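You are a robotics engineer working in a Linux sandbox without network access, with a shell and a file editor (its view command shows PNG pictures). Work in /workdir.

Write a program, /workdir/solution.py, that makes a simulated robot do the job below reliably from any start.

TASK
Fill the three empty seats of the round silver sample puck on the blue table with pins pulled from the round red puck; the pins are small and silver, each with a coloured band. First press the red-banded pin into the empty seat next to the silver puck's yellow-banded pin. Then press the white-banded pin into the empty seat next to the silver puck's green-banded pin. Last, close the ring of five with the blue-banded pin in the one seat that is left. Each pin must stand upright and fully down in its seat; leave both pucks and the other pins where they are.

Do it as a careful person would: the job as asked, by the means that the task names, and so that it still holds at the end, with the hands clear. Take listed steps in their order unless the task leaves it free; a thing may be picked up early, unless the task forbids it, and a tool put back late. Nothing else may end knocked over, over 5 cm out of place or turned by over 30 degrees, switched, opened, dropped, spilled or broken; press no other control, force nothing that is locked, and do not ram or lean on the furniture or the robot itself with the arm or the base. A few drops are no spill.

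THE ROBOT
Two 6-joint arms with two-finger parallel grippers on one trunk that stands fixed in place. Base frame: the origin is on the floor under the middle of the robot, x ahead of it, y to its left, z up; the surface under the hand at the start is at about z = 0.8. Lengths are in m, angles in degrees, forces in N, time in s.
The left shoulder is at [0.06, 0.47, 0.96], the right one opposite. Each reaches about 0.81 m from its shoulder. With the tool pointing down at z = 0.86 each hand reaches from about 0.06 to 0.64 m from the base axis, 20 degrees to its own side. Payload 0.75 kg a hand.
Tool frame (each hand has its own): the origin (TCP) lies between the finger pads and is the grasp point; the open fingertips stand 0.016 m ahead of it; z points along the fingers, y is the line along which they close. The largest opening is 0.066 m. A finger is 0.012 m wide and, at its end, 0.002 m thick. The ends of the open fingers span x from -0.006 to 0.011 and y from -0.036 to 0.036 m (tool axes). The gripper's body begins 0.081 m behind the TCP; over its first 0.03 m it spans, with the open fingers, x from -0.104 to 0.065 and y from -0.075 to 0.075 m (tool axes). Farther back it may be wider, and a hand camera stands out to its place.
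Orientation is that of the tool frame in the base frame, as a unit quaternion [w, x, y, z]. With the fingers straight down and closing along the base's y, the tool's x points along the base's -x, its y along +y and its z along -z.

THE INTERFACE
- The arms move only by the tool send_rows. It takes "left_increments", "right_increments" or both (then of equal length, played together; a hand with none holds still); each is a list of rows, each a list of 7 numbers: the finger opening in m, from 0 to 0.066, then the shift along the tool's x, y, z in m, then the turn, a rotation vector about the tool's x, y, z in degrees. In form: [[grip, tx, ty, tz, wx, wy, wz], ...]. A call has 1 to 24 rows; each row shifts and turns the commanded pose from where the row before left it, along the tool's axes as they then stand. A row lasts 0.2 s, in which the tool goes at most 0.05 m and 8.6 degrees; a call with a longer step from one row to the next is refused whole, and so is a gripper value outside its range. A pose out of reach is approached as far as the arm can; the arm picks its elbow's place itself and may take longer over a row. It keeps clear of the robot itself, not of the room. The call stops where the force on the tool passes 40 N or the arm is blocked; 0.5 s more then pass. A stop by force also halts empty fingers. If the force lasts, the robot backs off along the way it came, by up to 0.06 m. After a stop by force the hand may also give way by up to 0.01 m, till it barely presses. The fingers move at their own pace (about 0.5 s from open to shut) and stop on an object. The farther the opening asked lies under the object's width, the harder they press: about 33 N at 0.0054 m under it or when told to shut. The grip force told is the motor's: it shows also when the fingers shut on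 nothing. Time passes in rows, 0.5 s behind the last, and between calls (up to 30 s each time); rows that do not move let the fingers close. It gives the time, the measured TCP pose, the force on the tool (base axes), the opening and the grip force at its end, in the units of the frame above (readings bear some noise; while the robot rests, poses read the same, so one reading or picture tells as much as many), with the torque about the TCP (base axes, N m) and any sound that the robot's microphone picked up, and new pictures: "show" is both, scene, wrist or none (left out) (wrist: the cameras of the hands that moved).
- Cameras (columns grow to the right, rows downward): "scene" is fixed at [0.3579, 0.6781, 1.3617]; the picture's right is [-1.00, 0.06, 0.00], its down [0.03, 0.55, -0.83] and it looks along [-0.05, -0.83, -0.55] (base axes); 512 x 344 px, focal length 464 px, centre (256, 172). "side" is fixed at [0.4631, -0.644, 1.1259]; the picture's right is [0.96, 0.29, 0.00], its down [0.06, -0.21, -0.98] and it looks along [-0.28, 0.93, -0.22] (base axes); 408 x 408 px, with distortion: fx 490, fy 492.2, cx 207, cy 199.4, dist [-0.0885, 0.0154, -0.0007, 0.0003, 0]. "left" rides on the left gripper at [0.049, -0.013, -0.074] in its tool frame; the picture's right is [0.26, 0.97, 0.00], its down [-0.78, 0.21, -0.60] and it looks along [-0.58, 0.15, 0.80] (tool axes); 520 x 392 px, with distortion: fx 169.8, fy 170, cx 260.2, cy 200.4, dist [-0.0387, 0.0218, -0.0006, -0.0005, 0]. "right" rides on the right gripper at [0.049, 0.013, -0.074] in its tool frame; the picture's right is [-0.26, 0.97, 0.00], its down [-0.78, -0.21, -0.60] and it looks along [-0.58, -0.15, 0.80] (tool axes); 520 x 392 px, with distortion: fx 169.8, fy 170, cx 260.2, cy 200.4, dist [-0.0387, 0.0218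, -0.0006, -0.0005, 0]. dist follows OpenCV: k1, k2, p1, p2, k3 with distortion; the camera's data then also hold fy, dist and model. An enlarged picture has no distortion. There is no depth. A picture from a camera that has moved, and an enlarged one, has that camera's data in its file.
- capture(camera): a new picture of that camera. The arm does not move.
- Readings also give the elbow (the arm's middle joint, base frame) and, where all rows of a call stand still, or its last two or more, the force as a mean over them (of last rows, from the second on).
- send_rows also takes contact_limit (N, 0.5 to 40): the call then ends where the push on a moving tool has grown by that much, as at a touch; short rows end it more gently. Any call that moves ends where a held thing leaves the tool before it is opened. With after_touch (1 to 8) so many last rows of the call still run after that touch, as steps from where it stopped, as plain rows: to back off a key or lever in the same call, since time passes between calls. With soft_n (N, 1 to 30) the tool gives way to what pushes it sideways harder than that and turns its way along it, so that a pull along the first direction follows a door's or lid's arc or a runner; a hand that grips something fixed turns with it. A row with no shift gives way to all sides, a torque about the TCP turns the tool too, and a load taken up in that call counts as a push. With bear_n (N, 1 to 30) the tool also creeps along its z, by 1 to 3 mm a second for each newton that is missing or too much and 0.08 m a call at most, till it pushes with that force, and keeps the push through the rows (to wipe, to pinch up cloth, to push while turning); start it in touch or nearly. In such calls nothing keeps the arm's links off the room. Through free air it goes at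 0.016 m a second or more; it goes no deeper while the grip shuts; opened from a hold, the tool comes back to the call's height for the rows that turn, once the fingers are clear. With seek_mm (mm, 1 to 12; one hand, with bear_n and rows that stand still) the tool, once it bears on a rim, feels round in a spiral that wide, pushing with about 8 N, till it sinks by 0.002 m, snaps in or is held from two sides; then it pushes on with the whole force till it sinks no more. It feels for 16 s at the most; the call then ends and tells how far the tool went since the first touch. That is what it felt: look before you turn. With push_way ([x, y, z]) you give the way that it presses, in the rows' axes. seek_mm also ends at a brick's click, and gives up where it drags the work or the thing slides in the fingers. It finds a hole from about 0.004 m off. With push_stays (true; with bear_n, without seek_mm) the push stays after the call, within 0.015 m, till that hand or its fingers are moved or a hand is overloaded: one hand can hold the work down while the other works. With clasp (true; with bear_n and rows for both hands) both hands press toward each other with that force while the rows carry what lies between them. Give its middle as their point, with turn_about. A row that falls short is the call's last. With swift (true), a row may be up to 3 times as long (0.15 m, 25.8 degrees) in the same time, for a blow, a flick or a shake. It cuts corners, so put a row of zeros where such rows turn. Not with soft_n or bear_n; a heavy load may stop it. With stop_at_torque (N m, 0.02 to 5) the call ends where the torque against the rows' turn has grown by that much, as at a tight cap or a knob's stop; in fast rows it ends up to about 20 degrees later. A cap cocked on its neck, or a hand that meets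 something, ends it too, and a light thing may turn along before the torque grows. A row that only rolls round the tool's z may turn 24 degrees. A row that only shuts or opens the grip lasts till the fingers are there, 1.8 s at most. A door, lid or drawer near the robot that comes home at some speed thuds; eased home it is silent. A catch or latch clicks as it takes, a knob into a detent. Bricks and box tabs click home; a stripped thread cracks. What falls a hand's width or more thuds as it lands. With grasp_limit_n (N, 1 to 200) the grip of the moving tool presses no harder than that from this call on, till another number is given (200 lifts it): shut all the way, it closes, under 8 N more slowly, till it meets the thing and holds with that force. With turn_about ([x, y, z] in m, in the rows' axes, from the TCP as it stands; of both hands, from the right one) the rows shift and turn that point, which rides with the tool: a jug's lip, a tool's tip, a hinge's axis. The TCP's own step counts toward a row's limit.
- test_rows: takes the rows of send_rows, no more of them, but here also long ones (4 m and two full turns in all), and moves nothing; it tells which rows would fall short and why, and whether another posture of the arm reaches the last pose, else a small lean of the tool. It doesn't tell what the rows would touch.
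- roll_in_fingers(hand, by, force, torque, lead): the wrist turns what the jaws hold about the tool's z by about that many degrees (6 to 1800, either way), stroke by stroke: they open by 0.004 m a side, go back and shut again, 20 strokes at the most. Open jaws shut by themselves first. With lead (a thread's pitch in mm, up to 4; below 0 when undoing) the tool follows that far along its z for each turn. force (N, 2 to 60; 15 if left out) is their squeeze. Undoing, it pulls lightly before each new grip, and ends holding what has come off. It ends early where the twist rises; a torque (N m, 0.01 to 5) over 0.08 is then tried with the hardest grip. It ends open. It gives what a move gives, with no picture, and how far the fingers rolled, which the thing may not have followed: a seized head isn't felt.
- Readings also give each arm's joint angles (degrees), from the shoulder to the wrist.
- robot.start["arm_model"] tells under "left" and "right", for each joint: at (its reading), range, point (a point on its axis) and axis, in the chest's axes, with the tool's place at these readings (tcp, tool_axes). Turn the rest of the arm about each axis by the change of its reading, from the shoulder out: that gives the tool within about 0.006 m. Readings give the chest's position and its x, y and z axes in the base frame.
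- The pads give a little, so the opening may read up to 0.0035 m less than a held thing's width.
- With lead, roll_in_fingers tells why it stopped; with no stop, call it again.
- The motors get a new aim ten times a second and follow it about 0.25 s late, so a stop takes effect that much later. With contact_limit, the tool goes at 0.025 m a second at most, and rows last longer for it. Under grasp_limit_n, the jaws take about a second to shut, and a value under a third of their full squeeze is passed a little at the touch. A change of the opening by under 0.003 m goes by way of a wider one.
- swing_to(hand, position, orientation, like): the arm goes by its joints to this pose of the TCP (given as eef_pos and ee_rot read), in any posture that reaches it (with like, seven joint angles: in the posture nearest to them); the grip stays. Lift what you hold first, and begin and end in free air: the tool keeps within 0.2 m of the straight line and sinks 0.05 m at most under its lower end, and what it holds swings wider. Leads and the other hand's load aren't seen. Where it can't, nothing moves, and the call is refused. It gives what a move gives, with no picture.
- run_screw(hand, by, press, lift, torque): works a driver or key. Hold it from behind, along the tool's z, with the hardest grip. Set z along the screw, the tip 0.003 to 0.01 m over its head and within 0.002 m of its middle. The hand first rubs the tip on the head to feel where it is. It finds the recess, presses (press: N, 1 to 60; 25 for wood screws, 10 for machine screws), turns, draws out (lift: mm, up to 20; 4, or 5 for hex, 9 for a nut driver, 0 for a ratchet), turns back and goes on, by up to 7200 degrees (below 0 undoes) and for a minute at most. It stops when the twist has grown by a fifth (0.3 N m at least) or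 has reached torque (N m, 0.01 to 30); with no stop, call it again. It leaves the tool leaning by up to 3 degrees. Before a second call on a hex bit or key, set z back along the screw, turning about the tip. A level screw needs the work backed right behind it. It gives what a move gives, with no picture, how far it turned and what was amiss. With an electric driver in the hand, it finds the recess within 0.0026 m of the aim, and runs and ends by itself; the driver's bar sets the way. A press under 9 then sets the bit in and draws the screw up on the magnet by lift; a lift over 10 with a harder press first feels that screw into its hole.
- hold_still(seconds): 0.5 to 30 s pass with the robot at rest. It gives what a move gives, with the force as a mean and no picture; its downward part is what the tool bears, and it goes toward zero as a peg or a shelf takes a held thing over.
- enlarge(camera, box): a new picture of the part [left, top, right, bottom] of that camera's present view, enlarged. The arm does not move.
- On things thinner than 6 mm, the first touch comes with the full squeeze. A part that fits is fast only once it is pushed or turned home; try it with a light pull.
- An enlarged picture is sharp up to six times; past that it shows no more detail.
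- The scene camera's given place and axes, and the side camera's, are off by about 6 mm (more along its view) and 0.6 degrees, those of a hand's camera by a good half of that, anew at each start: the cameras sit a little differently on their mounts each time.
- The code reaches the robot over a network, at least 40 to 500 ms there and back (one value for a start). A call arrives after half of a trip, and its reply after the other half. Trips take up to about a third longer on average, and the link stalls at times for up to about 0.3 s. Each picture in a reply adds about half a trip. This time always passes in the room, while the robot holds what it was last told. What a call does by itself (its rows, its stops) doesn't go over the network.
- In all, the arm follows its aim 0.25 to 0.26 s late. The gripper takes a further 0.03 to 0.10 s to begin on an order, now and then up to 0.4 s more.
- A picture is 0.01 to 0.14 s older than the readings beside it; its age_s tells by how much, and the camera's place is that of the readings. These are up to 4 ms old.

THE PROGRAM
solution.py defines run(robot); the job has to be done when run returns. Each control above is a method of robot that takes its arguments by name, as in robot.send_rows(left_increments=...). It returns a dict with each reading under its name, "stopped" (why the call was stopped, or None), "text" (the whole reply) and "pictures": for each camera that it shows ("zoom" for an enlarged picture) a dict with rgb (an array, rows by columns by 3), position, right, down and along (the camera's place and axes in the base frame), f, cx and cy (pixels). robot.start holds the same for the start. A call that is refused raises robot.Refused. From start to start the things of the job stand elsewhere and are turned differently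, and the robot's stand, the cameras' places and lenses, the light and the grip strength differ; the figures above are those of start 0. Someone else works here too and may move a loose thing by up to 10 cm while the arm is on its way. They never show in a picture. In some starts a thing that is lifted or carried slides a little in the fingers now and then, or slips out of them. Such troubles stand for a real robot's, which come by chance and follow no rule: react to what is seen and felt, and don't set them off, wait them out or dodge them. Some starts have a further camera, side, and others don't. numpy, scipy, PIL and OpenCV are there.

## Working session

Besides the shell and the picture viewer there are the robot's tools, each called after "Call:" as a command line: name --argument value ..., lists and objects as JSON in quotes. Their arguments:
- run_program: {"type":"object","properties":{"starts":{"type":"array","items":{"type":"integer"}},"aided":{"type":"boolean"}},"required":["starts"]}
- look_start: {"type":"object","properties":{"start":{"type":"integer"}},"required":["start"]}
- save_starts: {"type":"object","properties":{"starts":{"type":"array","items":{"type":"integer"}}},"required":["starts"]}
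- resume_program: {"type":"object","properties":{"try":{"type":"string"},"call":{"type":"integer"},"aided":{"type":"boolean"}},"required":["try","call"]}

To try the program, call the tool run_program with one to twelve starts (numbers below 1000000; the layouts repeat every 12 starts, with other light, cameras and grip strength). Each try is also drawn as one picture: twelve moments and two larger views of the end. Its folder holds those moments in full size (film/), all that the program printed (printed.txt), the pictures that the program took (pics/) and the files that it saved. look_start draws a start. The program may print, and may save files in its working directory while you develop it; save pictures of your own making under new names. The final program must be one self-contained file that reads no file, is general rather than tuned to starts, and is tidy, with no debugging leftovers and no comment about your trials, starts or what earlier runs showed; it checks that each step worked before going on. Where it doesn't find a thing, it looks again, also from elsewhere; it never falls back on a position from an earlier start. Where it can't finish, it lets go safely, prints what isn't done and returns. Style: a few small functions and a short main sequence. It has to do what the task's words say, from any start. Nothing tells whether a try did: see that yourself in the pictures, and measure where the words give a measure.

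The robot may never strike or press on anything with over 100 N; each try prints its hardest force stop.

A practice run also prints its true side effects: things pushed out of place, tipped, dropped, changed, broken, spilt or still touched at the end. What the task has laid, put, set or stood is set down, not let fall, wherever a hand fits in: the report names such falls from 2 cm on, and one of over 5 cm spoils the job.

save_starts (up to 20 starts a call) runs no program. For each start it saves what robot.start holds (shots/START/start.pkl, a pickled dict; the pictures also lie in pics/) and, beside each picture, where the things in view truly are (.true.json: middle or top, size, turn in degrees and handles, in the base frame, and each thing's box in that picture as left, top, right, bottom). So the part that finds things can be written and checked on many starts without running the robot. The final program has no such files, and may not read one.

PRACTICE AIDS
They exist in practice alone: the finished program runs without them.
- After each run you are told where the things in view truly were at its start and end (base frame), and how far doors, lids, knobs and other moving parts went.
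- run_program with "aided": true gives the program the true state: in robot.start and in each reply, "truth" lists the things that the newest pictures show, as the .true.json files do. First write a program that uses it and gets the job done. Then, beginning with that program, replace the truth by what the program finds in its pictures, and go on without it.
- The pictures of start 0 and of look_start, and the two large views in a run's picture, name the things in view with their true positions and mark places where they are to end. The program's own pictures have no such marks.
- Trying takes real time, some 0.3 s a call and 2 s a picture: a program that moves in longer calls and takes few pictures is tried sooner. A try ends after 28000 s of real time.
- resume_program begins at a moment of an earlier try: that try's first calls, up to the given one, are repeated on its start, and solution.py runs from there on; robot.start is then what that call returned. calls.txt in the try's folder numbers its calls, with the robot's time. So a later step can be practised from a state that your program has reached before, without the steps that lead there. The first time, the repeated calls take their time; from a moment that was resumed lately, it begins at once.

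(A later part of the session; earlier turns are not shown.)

```bash
cd /workdir && cat src/a_head.py src/b_fit.py src/c_models.py src/d_arm.py
```

```text
"""Move three sample pins from the red puck into the empty seats of the silver puck.

The hand's camera sees the fingertips, the held pin and the puck in one picture. Edge models of
all three are fitted to it, and the hand is steered by where they lie relative to each other.
"""
import cv2
import numpy as np
from scipy.optimize import linear_sum_assignment
from scipy.spatial.transform import Rotation as Rot

MM = 1e-3
UP = np.array([0.0, 0.0, 1.0])
TABLE = 0.8
PUCK_TOP = TABLE + 22 * MM
SEATS = np.array([[21 * np.cos(a), 21 * np.sin(a), 0] for a in np.radians(72 * np.arange(5))]) * MM

# Circular edges as (radius, height) in mm, over the puck's top face or the pin's foot.
PUCK_EDGES = [(32.6, 0.0), (33.5, -0.88), (33.5, -6.6), (33.5, -15.4), (3.6, 0.15)]
RING_EDGES = [(9.27, 2.75), (7.28, 2.88), (9.35, 0.0), (7.25, 0.0)]
PIN_EDGES = [(5.9, 0.35), (5.1, 1.85), (5.3, 3.2), (5.3, 5.2), (5.1, 6.15), (2.2, 8.0)]


class Trouble(Exception):
    """The job cannot go on."""


# ---------------------------------------------------------------- poses

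def unit(v):
    return v / np.linalg.norm(v, axis=-1, keepdims=True)


def frame(rotation=np.eye(3), position=(0, 0, 0)):
    out = np.zeros(np.broadcast_shapes(np.shape(rotation)[:-2], np.shape(position)[:-1]) + (4, 4))
    out[..., :3, :3], out[..., :3, 3], out[..., 3, 3] = rotation, position, 1
    return out


def shifted(x=0.0, y=0.0, z=0.0):
    return frame(position=np.array([x, y, z]) * MM)


def carry(pose, points):
    return points @ pose[:3, :3].T + pose[:3, 3]


def stepped(pose, step):
    return frame(Rot.from_rotvec(step[3:]).as_matrix() @ pose[:3, :3], pose[:3, 3] + step[:3])


def between(a, b):
    """The shift and turn, in base axes, that lead from pose a to pose b."""
    turn = Rot.from_matrix(b[..., :3, :3] @ a[..., :3, :3].swapaxes(-1, -2)).as_rotvec()
    return np.concatenate([b[..., :3, 3] - a[..., :3, 3], turn], -1)


def spread(shift, turn):
    """How far a pose may be off, from mm and degrees."""
    return np.diag(np.r_[np.ones(3) * shift * MM, np.ones(3) * np.radians(turn)])


def turned(heading):
    return frame(Rot.from_euler("z", heading, degrees=True).as_matrix())


def leaning(tilt):
    """Tool axes with the fingers pointing down and, by this tilt, toward +x."""
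    return frame(Rot.from_euler("y", 180 - tilt, degrees=True).as_matrix())


def bearing(v):
    return np.degrees(np.arctan2(v[1], v[0]))


def lean(pose):
    return np.degrees(np.arccos(np.clip(pose[2, 2], -1, 1)))


# ---------------------------------------------------------------- fitting edge models to pictures

class View:
    """A picture with its camera."""

    def __init__(self, picture):
        self.rgb = picture["rgb"].astype(np.float32)
        axes = np.array([picture[k] for k in ("right", "down", "along")], float)
        self.pose = frame(Rot.from_matrix(axes.T).as_matrix(), picture["position"])
        self.f = np.array([picture["f"], picture.get("fy", picture["f"])])
        self.centre = np.array([picture["cx"], picture["cy"]])
        self.dist = np.array(picture.get("dist", np.zeros(5)), float)
        self.size = np.array(self.rgb.shape[1::-1])
        self.gx, self.gy = sharp_slopes(self.rgb)
        self.floor = 1.0 + 4 * np.percentile((self.gx ** 2 + self.gy ** 2).mean(-1), 60)

    @property
    def eye(self):
        return self.pose[:3, 3]

    def project(self, points):
        c = (points - self.eye) @ self.pose[:3, :3]
        xy = c[..., :2] / np.maximum(c[..., 2:], 1e-3)
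        r2 = np.minimum((xy ** 2).sum(-1, keepdims=True), 4)
        return xy * (1 + self.dist[0] * r2 + self.dist[1] * r2 ** 2) * self.f + self.centre

    def inside(self, uv, margin=2):
        return ((uv >= margin) & (uv < self.size - 1 - margin)).all(-1)

    def colour(self, points):
        return np.median(sample(self.rgb, self.project(points)), -2)

    def edge_field(self):
        """Edge strength from 0 to 1 as a vector at twice the edge's angle, so that its sign drops out."""
        g = self.gx + 1j * self.gy
        field = (g ** 2).mean(-1) / ((np.abs(g) ** 2).mean(-1) + self.floor)
        return np.dstack([field.real, field.imag]).astype(np.float32)


def sharp_slopes(rgb):
    """Colour gradients with the soft ones, those of shadows, taken out."""
    tone = 16 * np.sqrt(rgb + 10)
    fine, broad = ([cv2.Sobel(cv2.GaussianBlur(tone, (0, 0), blur), cv2.CV_32F, *d, scale=1 / 8)
                    for d in ((1, 0), (0, 1))] for blur in (0.8, 2.6))
    size = [np.sqrt((gx ** 2 + gy ** 2).sum(-1, keepdims=True)) for gx, gy in (fine, broad)]
    keep = np.clip(1 - 1.15 * size[1] / (size[0] + 1e-3), 0, 1)
    return fine[0] * keep, fine[1] * keep


def sample(image, uv):
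    grid = np.clip(uv, -9, 9999).astype(np.float32).reshape(-1, uv.shape[-2], 2)
    parts = [cv2.remap(image, grid[k:k + 30000], None, cv2.INTER_LINEAR) for k in range(0, len(grid), 30000)]
    return np.concatenate(parts).reshape(uv.shape[:-1] + image.shape[2:])


def outline(view, points, tangents):
    """Where these edge points show, and the edges' normals in the picture."""
    uv = view.project(points)
    return uv, unit(view.project(points + 1e-4 * tangents) - uv + 1e-12) @ [[0, 1], [-1, 0]]


def agreement(field, uv, normal):
    x, y = normal[..., 0], normal[..., 1]
    seen = sample(field, uv)
    return (seen[..., 0] * (x * x - y * y) + seen[..., 1] * 2 * x * y).mean(-1)


def jacobian(view, pose, points):
    uv, arm = view.project(points), points - pose[:3, 3]
    return np.stack([view.project(points + s[:3] + np.cross(s[3:], arm)) - uv for s in np.eye(6) * 1e-5], -1) / 1e-5


def search(view, pose, edges, doubt, count, blurs):
    """Annealed random search for the pose at which the edges lie best on the picture's."""
    rng = np.random.default_rng(0)
    edges = edges[rng.permutation(len(edges))[:350]]
    points = carry(pose, edges[:, :3])
    normal = outline(view, points, edges[:, 3:] @ pose[:3, :3].T)[1]
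    rows = jacobian(view, pose, points)
    pixel = np.linalg.norm(rows[:, :, :3], axis=2).mean() * MM
    flat = rows.reshape(-1, 6) @ doubt
    gain, axes = np.linalg.eigh(flat.T @ flat / len(points))
    gain, axes = np.sqrt(np.maximum(gain, 1e-9)) / pixel, doubt @ axes
    field = view.edge_field()
    steps = rng.normal(size=(count, 6)) @ axes.T
    steps[0] = 0
    for blur in blurs:
        turns = Rot.from_rotvec(steps[:, 3:]).as_matrix()
        moved = (points - pose[:3, 3]) @ turns.transpose(0, 2, 1) + pose[:3, 3] + steps[:, None, :3]
        score = agreement(cv2.GaussianBlur(field, (0, 0), max(blur * pixel, 0.7)), view.project(moved), normal)
        best = steps[np.argsort(-score)[:count // 150]]
        steps = np.repeat(best, 40, 0)
        steps += (rng.normal(size=steps.shape) * np.minimum(0.5, 0.7 * blur / gain)) @ axes.T
        steps[::40] = best
    return stepped(pose, best[0])


def refine(view, pose, edges, prior, doubt):
    """Pull each edge point onto the edge beside it. Gives the pose and the share of points that found one."""
    for width in (3, 2.5, 2, 2, 1.5, 1.5, 1.5, 1.5):
        points = carry(pose, edges[:, :3])
        uv, normal = outline(view, points, edges[:, 3:] @ pose[:3, :3].T)
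        offsets = np.linspace(-2.5 * width, 2.5 * width, 25)
        probe = uv[:, None] + normal[:, None] * offsets[:, None]
        slope = sample(view.gx, probe) * normal[:, :1, None] + sample(view.gy, probe) * normal[:, 1:, None]
        power = (slope ** 2).mean(-1)
        weight = power * np.exp(-0.5 * (offsets / width) ** 2)
        shift = weight @ offsets / (weight.sum(1) + 1e-6)
        trust = weight.max(1) / (power.max(1) + view.floor) * view.inside(uv, 2 * width) / (1 + (shift / width) ** 2)
        rows = (jacobian(view, pose, points) * normal[:, :, None]).sum(1)
        stiff = np.linalg.inv(doubt @ doubt.T) * (3 * width) ** 2
        pull = 1.6 * rows.T @ (trust * shift) + stiff @ between(pose, prior)
        pose = stepped(pose, np.linalg.solve(rows.T * trust @ rows + stiff, pull))
    return pose, trust.sum() / max(view.inside(uv).sum(), 0.5 * len(uv))


def fit(view, prior, model, doubt, count=1500, blurs=(0.8, 0.6, 0.4, 0.25, 0.18)):
    """Fit a model, a function from a pose to the edges in sight, near the prior pose."""
    rough = search(view, prior, model(prior), doubt, count, blurs)
    return refine(view, rough, model(rough), prior, doubt)


# ---------------------------------------------------------------- the things' shapes

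def circles(edges, centre=(0, 0, 0), spacing=1.0):
    """Rows of point and tangent."""
    out = []
    for radius, height in edges:
        a = np.linspace(0, 2 * np.pi, int(2 * np.pi * radius / spacing), endpoint=False)
        cos, sin = np.cos(a), np.sin(a)
        out.append(np.c_[np.c_[radius * cos, radius * sin, 0 * a + height] * MM + centre, -sin, cos, 0 * a])
    return np.vstack(out)


def line(start, way, first, last, count):
    way = unit(np.array(way, float))
    return np.c_[(np.array(start) + np.linspace(first, last, count)[:, None] * way) * MM, np.tile(way, (count, 1))]


def puck_height(xy, filled):
    height = np.where(np.linalg.norm(xy, axis=-1) < 32.6 * MM, -0.1, -999)
    for seat, pin in zip(SEATS, filled):
        r = np.linalg.norm(xy - seat[:2], axis=-1) / MM
        height = np.where((r > 7.4) & (r < 9.1), 2.8, height)
        if pin:
            height = np.where(r < 6, np.interp(r, [2, 4.9, 5, 5.8, 6], [7.9, 6.0, 1.5, 1.5, 0]), height)
    return height * MM


def puck_edges(view, pose, filled):
    eye = carry(np.linalg.inv(pose), view.eye)
    body = circles(PUCK_EDGES, spacing=1.4)
    body = body[(body[:, 2] > -0.5 * MM) | (((eye - body[:, :3]) * body[:, :3])[:, :2].sum(1) > 0)]
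    edges = np.vstack([body] + [circles(RING_EDGES, seat) for seat in SEATS])
    rays = edges[:, None, :3] + unit(eye - edges[:, None, :3]) * np.r_[0.6:12:0.6, 12:60:1.2][:, None] * MM
    return edges[(rays[..., 2] > puck_height(rays[..., :2], filled)).all(1)]


def pin_edges(view, pose, lowest=0.0):
    toward = unit(carry(np.linalg.inv(pose), view.eye) * [1, 1, 0])
    side = np.cross(UP, toward)
    rims = circles([e for e in PIN_EDGES if e[1] >= lowest], spacing=0.4)
    rims = rims[(rims[:, :3] @ toward > 0) | (rims[:, 2] > 6 * MM)]
    needle = [line(s * 0.4 * side, UP, 9, 18, 20) for s in (1, -1)]
    ends = [line(z * UP + r * toward, side, -0.25, 0.25, 8) for r, z in ((0.4, 8), (0.55, 18.1), (-0.2, 19.6))]
    return np.vstack([rims] + needle + ends)


def finger_edges(gap):
    """In tool axes, from the middle between the fingers' ends."""
    y = gap / MM / 2 - 0.19
    return np.vstack([edge for s in (1, -1) for edge in (
        line((4.885, s * (y + 2.1), 0), (0.195, s * 0.452, -1), 1, 16, 40),
        line((4.885, s * y, 0), (-1, 0, 0), 0.7, 9.1, 30),
        line((-4.885, s * y, 0), (-0.349, s * 0.096, -1), 1, 18, 40))])


def finger_clearance(points, gap):
    """The distance in mm of points, given as the finger edges are, from the fingers closing from this gap."""
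    x, y, z = np.abs(points[..., 0]) / MM, np.abs(points[..., 1]) / MM, points[..., 2] / MM
    out = y - gap / MM / 2
    return np.max([z, 5 - y, (out - 2.1 + 0.47 * z) / 1.1, (x - 4.9 + 0.35 * z + 0.28 * np.maximum(out, 0)) / 1.1], 0)


# ---------------------------------------------------------------- the arm

class Arm:
    """Kinematics and motion of one arm with soft, sticky joints."""

    JOINTS = [0, 1, 3, 4, 5, 6]
    FINE = [1, 3, 4, 5]

    def __init__(self, robot, name):
        self.robot, self.name = robot, name
        model = robot.start["arm_model"][name]
        chest = frame(np.array(robot.start["chest axes"]).T, robot.start["chest position"])
        self.zero = np.radians(model["at"])[self.JOINTS]
        self.limits = np.radians(model["range"])[self.JOINTS]
        self.pivots = carry(chest, np.array(model["point"])[self.JOINTS])
        self.axes = unit(np.array(model["axis"])[self.JOINTS] @ chest[:3, :3].T)
        self.tool = chest @ frame(Rot.from_matrix(np.array(model["tool_axes"]).T).as_matrix(), model["tcp"])
        self.shoulder = self.pivots[1]
        self.sag = np.radians([0, -0.65, 0, 0, -0.15, 0])
        self.friction = np.radians([0.15, 1.15, 0.4, 0.15, 0.21, 0.14])
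        self.read(robot.start)
        self.aim, self.grip = self.pose, min(self.gap, 0.066)

    def forward(self, q):
        """The tool's pose and the Jacobian, for one set of joint angles or many."""
        link, ways, places = frame(position=np.zeros(q.shape[:-1] + (3,))), [], []
        for k, (axis, pivot) in enumerate(zip(self.axes, self.pivots)):
            ways.append(link[..., :3, :3] @ axis)
            places.append(link[..., :3, :3] @ pivot + link[..., :3, 3])
            turn = Rot.from_rotvec(axis * (q - self.zero)[..., k, None]).as_matrix()
            link = link @ frame(turn, pivot - turn @ pivot)
        pose = link @ self.tool
        columns = [np.concatenate([np.cross(w, pose[..., :3, 3] - p), w], -1) for w, p in zip(ways, places)]
        return pose, np.stack(columns, -1)

    def inverse(self, goal, q):
        for _ in range(40):
            pose, jac = self.forward(q)
            back = jac.swapaxes(-1, -2)
            step = np.linalg.solve(back @ jac + 1e-5 * np.eye(6), back @ between(pose, goal)[..., None])[..., 0]
            size = np.abs(step).max(-1, keepdims=True)
            q = np.clip(q + step * 0.25 / np.maximum(size, 0.25), *self.limits.T)
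            if size.max() < 1e-6:
                break
        return q

    def read(self, reply):
        """Take the joint angles, made finer by the pose that is told with them."""
        w, x, y, z = reply[self.name + "_ee_rot"]
        told = frame(Rot.from_quat([x, y, z, w]).as_matrix(), reply[self.name + "_eef_pos"])
        q = np.radians(reply[self.name + "_joint angles"])[self.JOINTS]
        pose, jac = self.forward(q)
        weight = np.array([6, 6, 6, 0.75, 0.75, 0.75])
        jac = jac * weight[:, None]
        self.q = q + np.linalg.solve(jac.T @ jac + np.eye(6), jac.T @ (weight * between(pose, told)))
        self.pose = self.forward(self.q)[0]
        self.gap = reply[self.name + "_finger_gap"]

    def send(self, poses):
        rows = []
        for pose in poses:
            step = np.linalg.inv(self.aim) @ pose
            rows.append([self.grip, *step[:3, 3].tolist(), *Rot.from_matrix(step[:3, :3]).as_rotvec(True).tolist()])
            self.aim = pose
        for first in range(0, len(rows), 24):
            reply = self.robot.send_rows(**{self.name + "_increments": rows[first:first + 24]}, show="none")
            self.read(reply)
            if reply["stopped"]:
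                self.aim = self.pose
                return False
        return True

    def follow(self, path, learn):
        """Go through these joint angles. Each joint is led by its friction and left in the middle of it.

        The shoulder's sag and friction grow with the reach. What is missed corrects both for the next time.
        """
        path = np.array(path)
        ways = np.diff(path, axis=0)
        ways = np.sign(ways) * (np.abs(ways) * len(ways) > np.radians(0.02))
        reach = np.linalg.norm((self.forward(path)[0][:, :3, 3] - self.shoulder)[:, :2], axis=1)
        load = np.radians(np.outer(reach - 0.55, np.eye(6)[1]))
        middle = path + self.sag - 3.5 * load
        aims = middle + np.vstack([ways[:1], ways]) * (self.friction + 1.2 * load)
        done = self.send(self.forward(np.vstack([aims, aims[-1], aims[-1], middle[-1]]))[0])
        dbg('      dq', np.degrees(path[-1] - path[0]), 'miss', np.degrees(self.q - path[-1]), 'sag', np.degrees(self.sag), np.degrees(self.friction), '%.2f' % reach[-1])
        if done:
            short = learn * np.clip(path[-1] - self.q, -0.012, 0.012)
            self.sag = self.sag + short
            self.friction = np.maximum(self.friction + short * ways[-1] * [0.2, 0.8, 0.2, 0.1, 0.2, 0.1], 0)
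        return done

    def move(self, goal, pace=0.02):
        """Take the tool along a straight line."""
        for _ in range(3):
            step = between(self.pose, goal)
            count = int(np.ceil(max(np.linalg.norm(step[:3]) / pace, np.linalg.norm(step[3:]) / 0.07, 1)))
            path = [self.q]
            for k in range(1, count + 1):
                path.append(self.inverse(stepped(self.pose, step * k / count), path[-1]))
            if self.follow(path, 0.4):
                return
            pace /= 2
        raise Trouble(f"the {self.name} arm is blocked")

    def rates(self, q, point):
        """How a point in tool axes moves with each joint, and how the fingers' line of closing tips."""
        pose, jac = self.forward(q)
        return np.vstack([jac[:3] + np.cross(jac[3:].T, pose[:3, :3] @ point).T, np.cross(pose[:3, 1], UP) @ jac[3:]])

    def nudge(self, point, shift, learn=0.25):
        """Shift a point by the shoulder's pitch and the wrist alone, which is finer than with all joints."""
        count = int(np.linalg.norm(shift) / (3 * MM)) + 1
        path = [self.q]
        for _ in range(count):
            step = np.zeros(6)
            step[self.FINE] = np.linalg.solve(self.rates(path[-1], point)[:, self.FINE], np.r_[shift / count, 0])
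            path.append(path[-1] + step)
        self.follow(path, learn)

    def dip(self, point, depth):
        """Lower a point by the shoulder's pitch alone; what it meets is pressed softly."""
        step = np.eye(6)[1] * -depth / self.rates(self.q, point)[2, 1]
        self.follow(np.linspace(self.q, self.q + step, int(depth / (2 * MM)) + 2), 0)

    def set_grip(self, opening):
        self.grip = opening
        self.send([self.aim] * 5)

    def relax(self):
        self.follow([self.q, self.q], 0)

    def park(self):
        self.move(frame(position=[0.27, 0.42 * np.sign(self.shoulder[1]), 1.08]) @ leaning(0), 0.03)
```

```bash
cd /workdir && cat src/e_see.py src/f_hand.py src/g_plan.py
```

```text
# ---------------------------------------------------------------- finding the pucks and their pins

HUES = {"red": (100, 24, 19), "yellow": (140, 110, 28), "green": (28, 68, 35), "blue": (30, 35, 78)}
BANDS = [*HUES, "white"]
RIM = circles([(33.2, -0.4)], spacing=6)


def band_colour(view, pin):
    toward = np.radians(bearing(carry(np.linalg.inv(pin), view.eye)) + np.linspace(-50, 50, 21))
    return view.colour(carry(pin, np.c_[5.3 * np.cos(toward), 5.3 * np.sin(toward), 0 * toward + 4.1] * MM))


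def likeness(colour):
    """How like each of the bands this colour is."""
    logs = np.log(np.array([colour, *HUES.values()]) + 5.0)
    chroma, *hues = logs - logs.mean(1, keepdims=True)
    along, strength = unit(np.array(hues)) @ chroma, np.linalg.norm(chroma)
    return np.r_[along - np.sqrt(np.maximum(strength ** 2 - along ** 2, 0)), 0.4 - strength]


class Puck:
    """A puck's pose as the working hand sees it, and the pins in its five seats."""

    def __init__(self, name):
        self.name = name
        self.pose = None
        self.bands = [None] * 5
        self.pins = [None] * 5

    def seat(self, k, heading=0.0):
        return self.pose @ frame(position=SEATS[k]) @ turned(heading - bearing(self.pose[:3, 0]))

    def needles(self, but):
        return np.array([carry(self.pose, SEATS[k] + z * MM * UP)
                         for k in range(5) if self.bands[k] and k != but for z in (12, 15, 18)]).reshape(-1, 3)

    def has_colour(self, view, pose):
        red, green, _ = view.colour(carry(pose, circles([(10, 0), (31, 0)], spacing=4)[:, :3]))
        return (red > 1.35 * green) == (self.name == "red")

    def spot(self, view):
        """Look all over the table for a disc of the puck's size and colour."""
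        grid = np.stack(np.meshgrid(np.arange(0.25, 0.78, 0.003), np.arange(-0.55, 0.55, 0.003), PUCK_TOP), -1)[:, :, 0]
        shown = view.inside(view.project(grid), 5)
        score = np.zeros(shown.shape, np.float32)
        if shown.any():
            field = cv2.GaussianBlur(view.edge_field(), (0, 0), 0.7)
            score[shown] = agreement(field, *outline(view, grid[shown][:, None] + RIM[:, :3], RIM[:, 3:]))
        peaks = (score == cv2.dilate(score, np.ones((27, 27)))) & (score > 0.48)
        for place in grid[peaks][np.argsort(-score[peaks])]:
            if self.has_colour(view, frame(position=place)):
                self.pose = frame(position=place)
                return True
        return False

    def fit(self, view, doubt, hidden, **effort):
        def model(pose):
            edges = puck_edges(view, pose, self.bands)
            return edges[sample(hidden, view.project(carry(pose, edges[:, :3]))) < 0.5]

        pose, quality = fit(view, self.pose, model, doubt, **effort)
        dbg('    fit', self.name, 'q %.2f' % quality, mmdeg(between(self.pose, pose)))
        if quality > 0.36:
            self.pose = pose
        return quality > 0.36

    def find(self, view, hidden):
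        """Fit the puck near its rough place, whichever way it is turned, and read its pins."""
        body = circles(PUCK_EDGES[:2] + PUCK_EDGES[4:], spacing=1)
        pose = search(view, self.pose, body, spread(10, 3), 9000, (3, 2.2, 1.6, 1.2, 0.9, 0.6, 0.4))
        rings = np.vstack([circles(RING_EDGES[:2], seat) for seat in SEATS])
        field = cv2.GaussianBlur(view.edge_field(), (0, 0), 3)
        pose = max((pose @ turned(a) for a in range(-36, 36, 2)),
                   key=lambda p: agreement(field, *outline(view, carry(p, rings[:, :3]), rings[:, 3:] @ p[:3, :3].T)))
        self.pose, self.bands = pose, [None] * 5
        return self.has_colour(view, pose) and self.fit(view, spread(4, 3), hidden, count=6000, blurs=(1.3, 1, 0.8, 0.6, 0.45, 0.3, 0.2))

    def read_pins(self, view):
        doubt = np.diag([0.8 * MM, 0.8 * MM, 0.2 * MM, 0.03, 0.03, 0.01])
        fits = [fit(view, self.seat(k), lambda pose: pin_edges(view, pose, 3), doubt, 900) for k in range(5)]
        filled = [k for k in range(5) if fits[k][1] > 0.42]
        self.bands, self.pins = [None] * 5, [None] * 5
        if filled:
            match = np.array([likeness(band_colour(view, fits[k][0])) for k in filled])
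            for row, band in zip(*linear_sum_assignment(match, maximize=True)):
                self.bands[filled[row]] = BANDS[band]
                self.pins[filled[row]] = np.linalg.inv(self.pose) @ fits[filled[row]][0]
        for k in range(5): dbg('    seat', k, self.bands[k], 'q %.2f' % fits[k][1], band_colour(view, fits[k][0]), mmdeg(between(self.seat(k), fits[k][0]))[:5])


# ---------------------------------------------------------------- the hand and its camera

OPEN = 0.016
RING_HEIGHT = 3
HOVER = 48


class Lost(Exception):
    """A puck or the held pin is not where it was; a new look is needed."""


class Hand(Arm):
    def __init__(self, robot, name):
        super().__init__(robot, name)
        self.lens = View(robot.start["pictures"][name])
        self.mount = np.linalg.inv(self.pose) @ self.lens.pose
        self.tips = shifted(2.5, 0, 16)
        self.tips_seen = False
        self.pin = self.pinch(20)
        self.holding = False

    def pinch(self, tilt):
        """Where, in tool axes, a pin's foot stands when the fingers' lower corners have it at this tilt."""
        ahead = 0.55 / np.tan(np.radians(max(tilt, 5.5)))
        return self.tips @ shifted(6, 0, 0.4) @ np.linalg.inv(leaning(tilt)) @ shifted(ahead, 0, -RING_HEIGHT)

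    def zoom(self, points, margin):
        self.lens.pose = self.pose @ self.mount
        uv, full = self.lens.project(points), self.lens.size
        low, high = uv.min(0), uv.max(0)
        size = full * np.clip(((high - low) / full).max() * margin, 1 / 6, 1)
        corner = np.clip((low + high - size) / 2, 0, full - size)
        box = np.r_[np.ceil(corner), np.floor(corner + size)].astype(int).tolist()
        view = View(self.robot.enlarge(camera=self.name, box=box)["pictures"]["zoom"])
        view.pose = self.lens.pose
        return view

    def hidden(self, view):
        """A mask of what the fingers and the held pin cover."""
        y = self.gap / MM / 2
        finger = np.array([[s * (5.5 + slope * d), y - 0.7 + out * (3.3 + 0.5 * d), -d]
                           for s in (1, -1) for d in (-0.5, 45) for out, slope in ((0, 0.35), (1, 0.2))]) * MM
        solids = [carry(self.pose @ self.tips, finger * [1, s, 1]) for s in (1, -1)]
        if self.holding:
            solids.append(carry(self.pose @ self.pin, circles([(6.4, 0), (5.6, 7)])[:, :3]))
        mask = np.zeros(view.rgb.shape[:2], np.float32)
        for points in solids:
            cv2.fillConvexPoly(mask, cv2.convexHull(view.project(points).astype(np.int32)), 1)
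        return mask

    def see_tips(self):
        """Measure where the fingers' ends lie for this camera."""
        self.set_grip(0.05)
        edges, tips = finger_edges(self.gap), self.pose @ self.tips
        view = self.zoom(carry(tips, edges[:, :3]), 1.3)
        tips, quality = fit(view, tips, lambda _: edges, spread(3, 0.3), 6000, (1.6, 1.3, 1, 0.8, 0.6, 0.45, 0.3, 0.2))
        dbg('  tips %.2f' % quality, mmdeg(between(self.tips, np.linalg.inv(self.pose) @ tips)))
        if quality > 0.6:
            self.tips, self.tips_seen = np.linalg.inv(self.pose) @ tips, True
        self.set_grip(OPEN)

    def see_pin(self, view=None):
        """Measure how the held pin sits in the fingers."""
        pin = self.pose @ self.pin
        view = view or self.zoom(carry(pin, 8 * MM * UP)[None], 1)
        rough = search(view, pin, pin_edges(view, pin), spread(1.5, 4), 2400, (0.8, 0.6, 0.4, 0.25, 0.18))
        pin, quality = refine(view, rough, pin_edges(view, rough), pin, spread(1, 3))
        dbg('    pin q %.2f' % quality, mmdeg(between(np.eye(4), np.linalg.inv(self.pose @ self.pin) @ pin))[:5], 'corner at', carry(np.linalg.inv(pin) @ self.pose @ self.tips, np.array([6, 0, 0.4]) * MM) / MM, 'gap', self.gap)
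        if self.gap < 0.006 or quality < 0.33:
            raise Lost("the pin is not where it was in the fingers")
        self.pin = np.linalg.inv(self.pose) @ pin

    def track(self, puck, far=False):
        points = carry(puck.pose, np.vstack([RIM[:, :3], SEATS + 19 * MM * UP]))
        close = self.holding and not far
        if close:
            points = np.vstack([points, carry(self.pose @ self.pin, np.outer([0, 20 * MM], UP))])
        view = self.zoom(points, 1.15 if far else 1.08)
        if self.holding:
            self.see_pin(view if close else None)
        if not far and puck.fit(view, spread(1.5, 0.8), self.hidden(view)):
            return view
        if not puck.fit(view, spread(4, 2.5), self.hidden(view), count=6000, blurs=(1.6, 1.3, 1, 0.8, 0.6, 0.45, 0.3, 0.2)):
            raise Lost(f"the {puck.name} puck is not where it was")
        return view

    def offset(self, seat):
        """Where the pin's foot is, or will be, from this seat, in mm."""
        return (np.linalg.inv(seat) @ self.pose @ self.pin)[:3, 3] / MM

    def shift_pin(self, seat, to):
        self.nudge(self.pin[:3, 3], seat[:3, :3] @ (to - self.offset(seat)) * MM)

    def bring_pin(self, pose, pace=0.02):
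        self.move(pose @ np.linalg.inv(self.pin), pace)


# ---------------------------------------------------------------- choosing how to hold the hand

TILTS = np.arange(15, 46, 3)
SWINGS = np.arange(-60, 61, 10)


def strain(hand, spot, needles, pin):
    """For each heading, how awkward it is to bring the pin's foot onto this spot."""
    out = bearing(spot[:3, 3] - hand.shoulder)
    goals = spot @ turned(out + SWINGS - bearing(spot[:3, 0])) @ np.linalg.inv(pin)
    q = hand.inverse(goals, np.tile(np.radians([-out, 35, 80, 0, 50, 0]), (len(goals), 1)))
    short = np.linalg.norm(between(hand.forward(q)[0], goals), axis=1) > MM
    room = np.array([finger_clearance(carry(np.linalg.inv(goal @ hand.tips), needles), OPEN).min(initial=9)
                     for goal in goals])
    elbow, wrist = np.degrees(q[:, 2]), np.degrees(q[:, 4])
    cost = (np.maximum(3.5 - room, 0) ** 2 + (np.maximum(55 - elbow, 0) / 6) ** 2
            + (np.maximum(30 - wrist, 0) / 8) ** 2 + (SWINGS / 30) ** 2 + 1000 * short)
    best = cost.argmin()
    strain.last = room[best], elbow[best], wrist[best], SWINGS[best]  # dbg(
    return cost[best], out + SWINGS[best]


def best_tilt(hand, *visits):
    """The tilt that suits all these spots, each given with the needles around it."""
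    costs = [sum(strain(hand, *visit, hand.pinch(tilt))[0] for visit in visits) + ((tilt - 24) / 15) ** 2
             for tilt in TILTS]
    return TILTS[np.argmin(costs)], min(costs)
```

```bash
cd /workdir && cat src/h_job.py dev/hook.py dev/build.py dev/ed.py dev/show.sh dev/lp.py; ls runs | tail -30
```

```text
# ---------------------------------------------------------------- the steps of the job

def spot(robot, puck, cameras):
    """Find the puck's rough place in the first of these cameras that shows it."""
    for name in cameras:
        if name in robot.start["pictures"] and puck.spot(View(robot.capture(camera=name)["pictures"][name])):
            dbg('  spot', puck.name, name, puck.pose[:3, 3] * 1e3)
            return True
    return False


def hover(hand, puck):
    """Bring the fingers well over the puck, coming in from above."""
    above = puck.pose @ shifted(z=HOVER)
    if not hand.holding:
        hand.pin = hand.pinch(best_tilt(hand, (above, np.zeros((0, 3))))[0])
    cost, heading = strain(hand, above, np.zeros((0, 3)), hand.pin)
    if cost >= 1000:
        raise Trouble(f"the {puck.name} puck is out of reach")
    goal = above @ turned(heading - bearing(above[:3, 0]))
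    now = (hand.pose @ hand.pin)[:3, 3]
    if now[2] > goal[2, 3] + 0.08:
        hand.bring_pin(goal @ shifted(x=-60, z=70), 0.03)
    elif now[2] < goal[2, 3] - 0.01:
        hand.nudge(hand.pin[:3, 3], (goal[2, 3] - now[2]) * UP)
    hand.bring_pin(goal, 0.015)


def survey(hand, puck):
    """Look at the puck from close by. Where it is not found, draw back and look for it again."""
    for cameras in (["scene", "side", hand.name], [hand.name, "side", "scene"], ["side", "scene", hand.name], None):
        hover(hand, puck)
        if not hand.tips_seen:
            hand.see_tips()
        view = hand.zoom(carry(puck.pose, RIM[:, :3]), 1.7)
        before = puck.pose
        if puck.find(view, hand.hidden(view)) and hand.tips_seen:
            puck.read_pins(hand.track(puck, far=True))
            dbg('  survey', puck.name, puck.bands, puck.pose[:3, 3] * 1e3, 'lean %.1f' % lean(puck.pose))
            return
        puck.pose = before
        if cameras:
            hand.bring_pin(hand.pose @ hand.pin @ shifted(x=-90, z=70))
            spot(hand.robot, puck, cameras)
    raise Trouble(f"the {puck.name} puck is not found")


def approach(hand, puck, k, height):
    """Bring the pin's foot, upright, to this height over seat k, turned so that the fingers miss the other pins."""
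    cost, heading = strain(hand, puck.seat(k), puck.needles(k), hand.pin)
    dbg('  approach', puck.name, k, 'cost %.1f' % cost, 'clr %.1f el %.0f w %.0f sw %d' % strain.last)
    if cost >= 1000:
        raise Trouble(f"a seat of the {puck.name} puck is out of reach")
    for level in (height + 12, height, height, height):
        hand.bring_pin(puck.seat(k, heading) @ shifted(z=level), 0.008)
        hand.track(puck, far=True)
        off = np.linalg.inv(puck.seat(k, heading)) @ hand.pose @ hand.pin
        dbg('  coarse', mmdeg(between(np.eye(4), off)))
        if level == height and lean(off) < 1.2 and np.linalg.norm(off[:2, 3]) < 4 * MM:
            break
    return heading


def settle(hand, puck, place, aim_height, tolerance, is_down):
    """Lower the pin's foot onto a place that is given in the puck's axes.

    The foot is lined up in the air, then dips on the shoulder's arc, which is to cross the place's
    axis at aim_height. Where that ends badly it rises again, so that the puck is not dragged.
    """
    dipped = False
    for _ in range(30):
        spot = puck.pose @ place
        at = hand.offset(spot)
        arc = spot[:3, :3].T @ hand.rates(hand.q, hand.pin[:3, 3])[:3, 1]
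        miss = np.linalg.norm(at - aim_height * UP - arc / arc[2] * (at[2] - aim_height))
        dbg('  settle at', at, 'miss %.2f' % miss, 'dipped' * dipped)
        if is_down(at):
            return
        dipped = miss < tolerance and at[2] < 8.5 and not (dipped and at[2] < aim_height + 1)
        if dipped:
            hand.dip(hand.pin[:3, 3], (at[2] + 2) * MM)
        else:
            height = 10 if at[2] > 14 else aim_height + 3.5
            hand.shift_pin(spot, aim_height * UP + arc / arc[2] * (height - aim_height))
        hand.track(puck)
    raise Lost("the hand does not settle")


def pick(hand, puck, k, tilt):
    hand.pin = hand.pinch(tilt)
    heading = approach(hand, puck, k, 22)
    place = np.linalg.inv(puck.pose) @ puck.seat(k, heading)
    place[:2, 3] = puck.pins[k][:2, 3]
    settle(hand, puck, place, 0, 1.0, lambda at: abs(at[0]) < 1.3 and abs(at[1]) < 1.7 and at[2] < 0.7)
    hand.set_grip(0.0)
    hand.holding = True
    hand.pin = np.linalg.inv(hand.pose) @ puck.pose @ place
    hand.see_pin()
    puck.bands[k] = None
    hand.shift_pin(puck.pose @ place, UP * 26)
    hand.see_pin()


def insert(hand, puck, k):
    heading = approach(hand, puck, k, 24)
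    place = np.linalg.inv(puck.pose) @ puck.seat(k, heading)
    settle(hand, puck, place, 2.2, 0.7, lambda at: at[2] < 1.6)
    hand.dip(hand.pin[:3, 3], 10 * MM)
    hand.track(puck)
    dbg('  pressed', hand.offset(puck.pose @ place))
    hand.relax()
    hand.set_grip(OPEN)
    hand.holding = False
    hand.shift_pin(puck.pose @ place, UP * 26)


def rise(hand):
    """After a surprise: get clear of the pins, and see whether a pin is still held."""
    if hand.holding:
        try:
            hand.see_pin()
        except Lost:
            hand.holding = False
    if not hand.holding:
        hand.set_grip(OPEN)
    height = (hand.pose @ hand.pin)[2, 3] - PUCK_TOP
    if height < 0.03:
        hand.nudge(hand.pin[:3, 3], (0.04 - height) * UP)


def target(silver, colour):
    bands = silver.bands
    if "yellow" not in bands or "green" not in bands:
        raise Trouble("the silver puck's yellow and green pins are not seen")
    yellow, green = bands.index("yellow"), bands.index("green")
    return (yellow + (yellow - green) * {"red": 1, "blue": 2, "white": 3}[colour]) % 5


def run(robot):
    hands = [Hand(robot, name) for name in ("left", "right")]
    red, silver = Puck("red"), Puck("silver")
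    for puck in (red, silver):
        spot(robot, puck, ["scene", "side"])
    hand = min(hands, key=lambda h: max(np.linalg.norm(p.pose[:2, 3] - h.shoulder[:2]) for p in (red, silver)))
    next(h for h in hands if h is not hand).park()
    survey(hand, silver)
    for colour in ("red", "white", "blue"):
        for _ in range(4):
            try:
                if not hand.holding:
                    survey(hand, red)
                    if colour not in red.bands:
                        robot.capture(camera=hand.name); robot.capture(camera="scene")
                        raise Trouble(f"the {colour} pin is gone")
                    k, goal = red.bands.index(colour), target(silver, colour)
                    tilt, cost = best_tilt(hand, (red.seat(k), red.needles(k)), (silver.seat(goal), silver.needles(goal)))
                    dbg('==', colour, hand.name, 'tilt', tilt, 'cost %.1f' % cost)
                    pick(hand, red, k, tilt)
                survey(hand, silver)
                insert(hand, silver, target(silver, colour))
            except Lost as why:
                dbg('Lost', why); print('Lost', colour, why)
                rise(hand)
            if not hand.holding:
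                survey(hand, silver)
                if silver.bands[target(silver, colour)] == colour:
                    break
    hand.bring_pin(hand.pose @ hand.pin @ shifted(x=-90, z=70))


import builtins, pickle, time, traceback
np.set_printoptions(precision=2, suppress=True, linewidth=220)
_F = open('out.txt', 'w'); LOG = []
def dbg(*a): builtins.print('%3d' % (len(LOG) - 1), *a, file=_F, flush=True)
def mmdeg(s): return np.r_[s[:3] * 1e3, np.degrees(s[3:])]
class Spy:
    def __init__(s, robot): s._r = robot; s.start = robot.start; s.Refused = robot.Refused; LOG.append(('start', {}, robot.start))
    def __getattr__(s, n):
        def f(**kw):
            r = getattr(s._r, n)(**kw); LOG.append((n, kw, r))
            if r.get('stopped') or 'sound' in r['text'] or 'heard' in r['text']: dbg('   !!', n, r.get('stopped'), [l for l in r['text'].split('\n') if not l.startswith(('left_', 'right_', 'chest', 'truth'))])
            return r
        return f
_run = run
def run(robot):
    try: _run(Spy(robot))
    except Exception: dbg(traceback.format_exc()); print('EXC', traceback.format_exc().splitlines()[-1])
    finally: pickle.dump(LOG, open('log.pkl', 'wb'))
import sys,glob
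src=''.join(open(f).read() for f in sorted(glob.glob('/workdir/src/*.py')))
if sys.argv[1]=='final': src=''.join(l for l in src.splitlines(True) if 'dbg(' not in l)
else: src+=open('/workdir/dev/hook.py').read()
compile(src,'solution.py','exec'); open(sys.argv[2] if len(sys.argv)>2 else '/workdir/solution.py','w').write(src); print(src.count('\n'),'lines')
def sub(f,a,b):
    s=open('/workdir/src/'+f).read(); assert s.count(a)==1,(f,a,s.count(a)); open('/workdir/src/'+f,'w').write(s.replace(a,b))
def cut(f,a,b,new):
    s=open('/workdir/src/'+f).read(); i=s.index(a); j=s.index(b,i) if b else len(s); open('/workdir/src/'+f,'w').write(s[:i]+new+s[j:])
#!/bin/bash
# show.sh run [pattern]
grep -E "${2:-==|settle at|pressed|survey|!!|approach|Trouble|Lost|spot|tips}" runs/$1/out.txt | cut -c1-${3:-130}
import pickle,sys
sys.path.insert(0,'/workdir/dev'); from mont import mont
import cv2,numpy as np
L=pickle.load(open(f'/workdir/runs/{sys.argv[1]}/log.pkl','rb')); ims=[]
for i in map(int,sys.argv[4:]):
    while not L[i][2].get("pictures"): i-=1
    im=np.ascontiguousarray(list(L[i][2]['pictures'].values())[0]['rgb']).copy(); cv2.putText(im,str(i),(5,22),0,0.7,(255,255,0),2); ims.append(im)
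mont(ims,'/tmp/m.png',int(sys.argv[2]),float(sys.argv[3]))
002_start0
003_start0
004_start0
005_start8
006_start1
007_start1
008_start1
009_start1
010_start1
010_start4
011_start1
011_start4
011_start7
012_start6
013_start0
013_start10
013_start11
013_start16
013_start2
013_start3
013_start5
013_start6
013_start8
013_start9
```

```bash
cd /workdir && sed -i "s/'dipped' \* dipped/'dipped' if dipped else ''/" src/h_job.py && python3 dev/build.py dev && for r in 0 2 3 5 6 8 9 10 11 16; do echo "--- $r"; dev/show.sh 013_start$r "survey|tips|approach|coarse|==" 120; done
```

```text
802 lines
--- 0
  7   tips 0.94 [-0.28 -0.75  3.29 -0.06  0.    0.12]
 10   survey silver ['yellow', None, None, None, 'green'] [446.3  194.85 816.32] lean 2.3
 13   survey red ['blue', 'green', 'yellow', 'white', 'red'] [373.53 -50.14 817.28] lean 2.8
 13 == red left tilt 21 cost 0.0
 13   approach red 4 cost 0.0 clr 7.3 el 56 w 54 sw 0
 15   coarse [ 0.22  1.35 34.92  0.2  -0.11 -0.17]
 17   coarse [-0.34  1.56 22.92  0.1   0.24  0.2 ]
--- 2
  7   tips 0.95 [-0.82  3.11  2.37 -0.    0.01 -0.04]
 10   survey silver [None, None, None, 'green', 'yellow'] [382.02 135.03 816.73] lean 2.3
 13   survey red ['blue', 'green', 'yellow', 'white', 'red'] [ 383.67 -145.98  816.99] lean 1.9
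 13 == red right tilt 45 cost 3.1
 13   approach red 4 cost 1.0 clr 9.0 el 125 w 30 sw 30
 15   coarse [-7.63 -3.98 27.74 -0.55  1.89 -0.02]
 17   coarse [ 0.    0.17 22.16 -0.02 -0.07 -0.23]
--- 3
  7   tips 0.83 [ 3.27  0.33 -3.46 -0.1  -0.01  0.16]
 10   survey silver ['yellow', None, None, None, 'green'] [510.93 -84.85 820.84] lean 4.7
 13   survey red ['blue', 'green', 'yellow', 'white', 'red'] [ 377.37 -305.38  821.11] lean 4.3
 13 == red right tilt 21 cost 0.5
 13   approach red 4 cost 0.5 clr 6.1 el 132 w 25 sw 10
 15   coarse [-4.96  2.11 31.27 -0.5  -0.25  0.19]
 17   coarse [-3.51  1.83 18.95  0.26  0.52  0.12]
--- 5
  7   tips 0.89 [ 2.22  1.14 -2.31 -0.11  0.    0.21]
 10   survey silver [None, 'green', 'yellow', None, None] [489.62 267.36 819.28] lean 1.9
 13   survey red ['blue', 'green', 'yellow', 'white', 'red'] [484.74  60.38 819.03] lean 2.4
 13 == red left tilt 21 cost 0.0
 13   approach red 4 cost 0.0 clr 8.0 el 62 w 52 sw 0
 15   coarse [ 0.11  0.95 31.95 -0.09 -0.18 -0.08]
 17   coarse [-1.56  0.31 22.13  0.11  0.24 -0.06]
--- 6
  7   tips 0.92 [-1.92  0.36  3.22 -0.19  0.01  0.28]
 10   survey silver [None, 'green', 'yellow', None, None] [432.16  -6.51 819.8 ] lean 0.7
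 13   survey red ['blue', 'green', 'yellow', 'white', 'red'] [ 387.39 -180.19  820.45] lean 0.6
 13 == red right tilt 18 cost 0.2
 13   approach red 4 cost 0.0 clr 6.2 el 117 w 29 sw 0
 15   coarse [ 0.27  0.69 33.67  0.43  0.26 -0.01]
 17   coarse [-0.96 -0.11 21.62  0.02  0.11  0.01]
--- 8
  7   tips 0.95 [ 1.51  3.11 -0.48 -0.03  0.    0.02]
 10   survey silver [None, 'green', 'yellow', None, None] [518.04  51.9  814.77] lean 3.2
 13   survey red ['blue', 'green', 'yellow', 'white', 'red'] [ 483.61 -146.23  818.83] lean 2.4
 13 == red right tilt 36 cost 1.7
 13   approach red 4 cost 1.0 clr 9.0 el 101 w 29 sw 30
 15   coarse [ 0.64 -4.6  37.1  -0.43  0.34 -0.1 ]
 17   coarse [-2.42  1.01 22.14 -0.04  0.46  0.03]
--- 9
  7   tips 0.90 [ 4.55 -2.19 -1.98  0.08  0.01 -0.11]
 10   survey silver [None, None, None, 'green', 'yellow'] [ 430.96 -187.84  819.45] lean 1.5
 13   survey red ['blue', 'green', 'yellow', 'white', 'red'] [ 382.45 -284.77  820.45] lean 1.2
 13 == red right tilt 18 cost 0.4
 13   approach red 4 cost 0.2 clr 3.7 el 128 w 26 sw 0
 15   coarse [ 0.42 -0.06 33.18  0.26  0.12  0.06]
 17   coarse [-1.04 -0.65 22.19  0.22 -0.2   0.14]
--- 10
  7   tips 0.91 [ 3.93  1.75 -2.95  0.12  0.02 -0.22]
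 10   survey silver [None, None, 'green', 'yellow', None] [395.65  70.61 818.87] lean 1.8
 13   survey red ['blue', 'green', 'yellow', 'white', 'red'] [ 454.21 -105.89  820.86] lean 1.4
 13 == red right tilt 24 cost 0.0
 13   approach red 4 cost 0.0 clr 6.0 el 94 w 33 sw 0
 15   coarse [ 0.49  0.63 34.13  0.43 -0.72  0.23]
 17   coarse [-1.3   0.47 18.75  0.23  0.21  0.21]
--- 11
  7   tips 0.90 [ 1.36 -3.89  1.24 -0.12 -0.    0.23]
 10   survey silver ['green', 'yellow', None, None, None] [461.97 212.55 820.99] lean 3.3
 13   survey red ['blue', 'green', 'yellow', 'white', 'red'] [432.78  14.7  820.58] lean 3.5
 13 == red left tilt 21 cost 0.1
 13   approach red 4 cost 0.0 clr 7.9 el 67 w 48 sw 0
 15   coarse [-1.46  1.38 31.59  0.11  0.25  0.17]
 17   coarse [-0.97  0.67 18.81  0.06  0.39 -0.17]
--- 16
  7   tips 0.93 [-2.59  1.88  5.19 -0.04  0.02  0.08]
 10   survey silver ['green', 'yellow', None, None, None] [426.68 163.27 817.4 ] lean 2.7
 13   survey red ['blue', 'green', 'yellow', 'white', 'red'] [440.31  60.67 817.53] lean 2.8
 13 == red left tilt 21 cost 0.1
 13   approach red 4 cost 0.0 clr 8.0 el 79 w 42 sw 0
 15   coarse [-1.55  2.12 32.65  0.11  0.4  -0.17]
 17   coarse [ 0.18  2.5  22.33  0.25 -0.03  0.03]
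```

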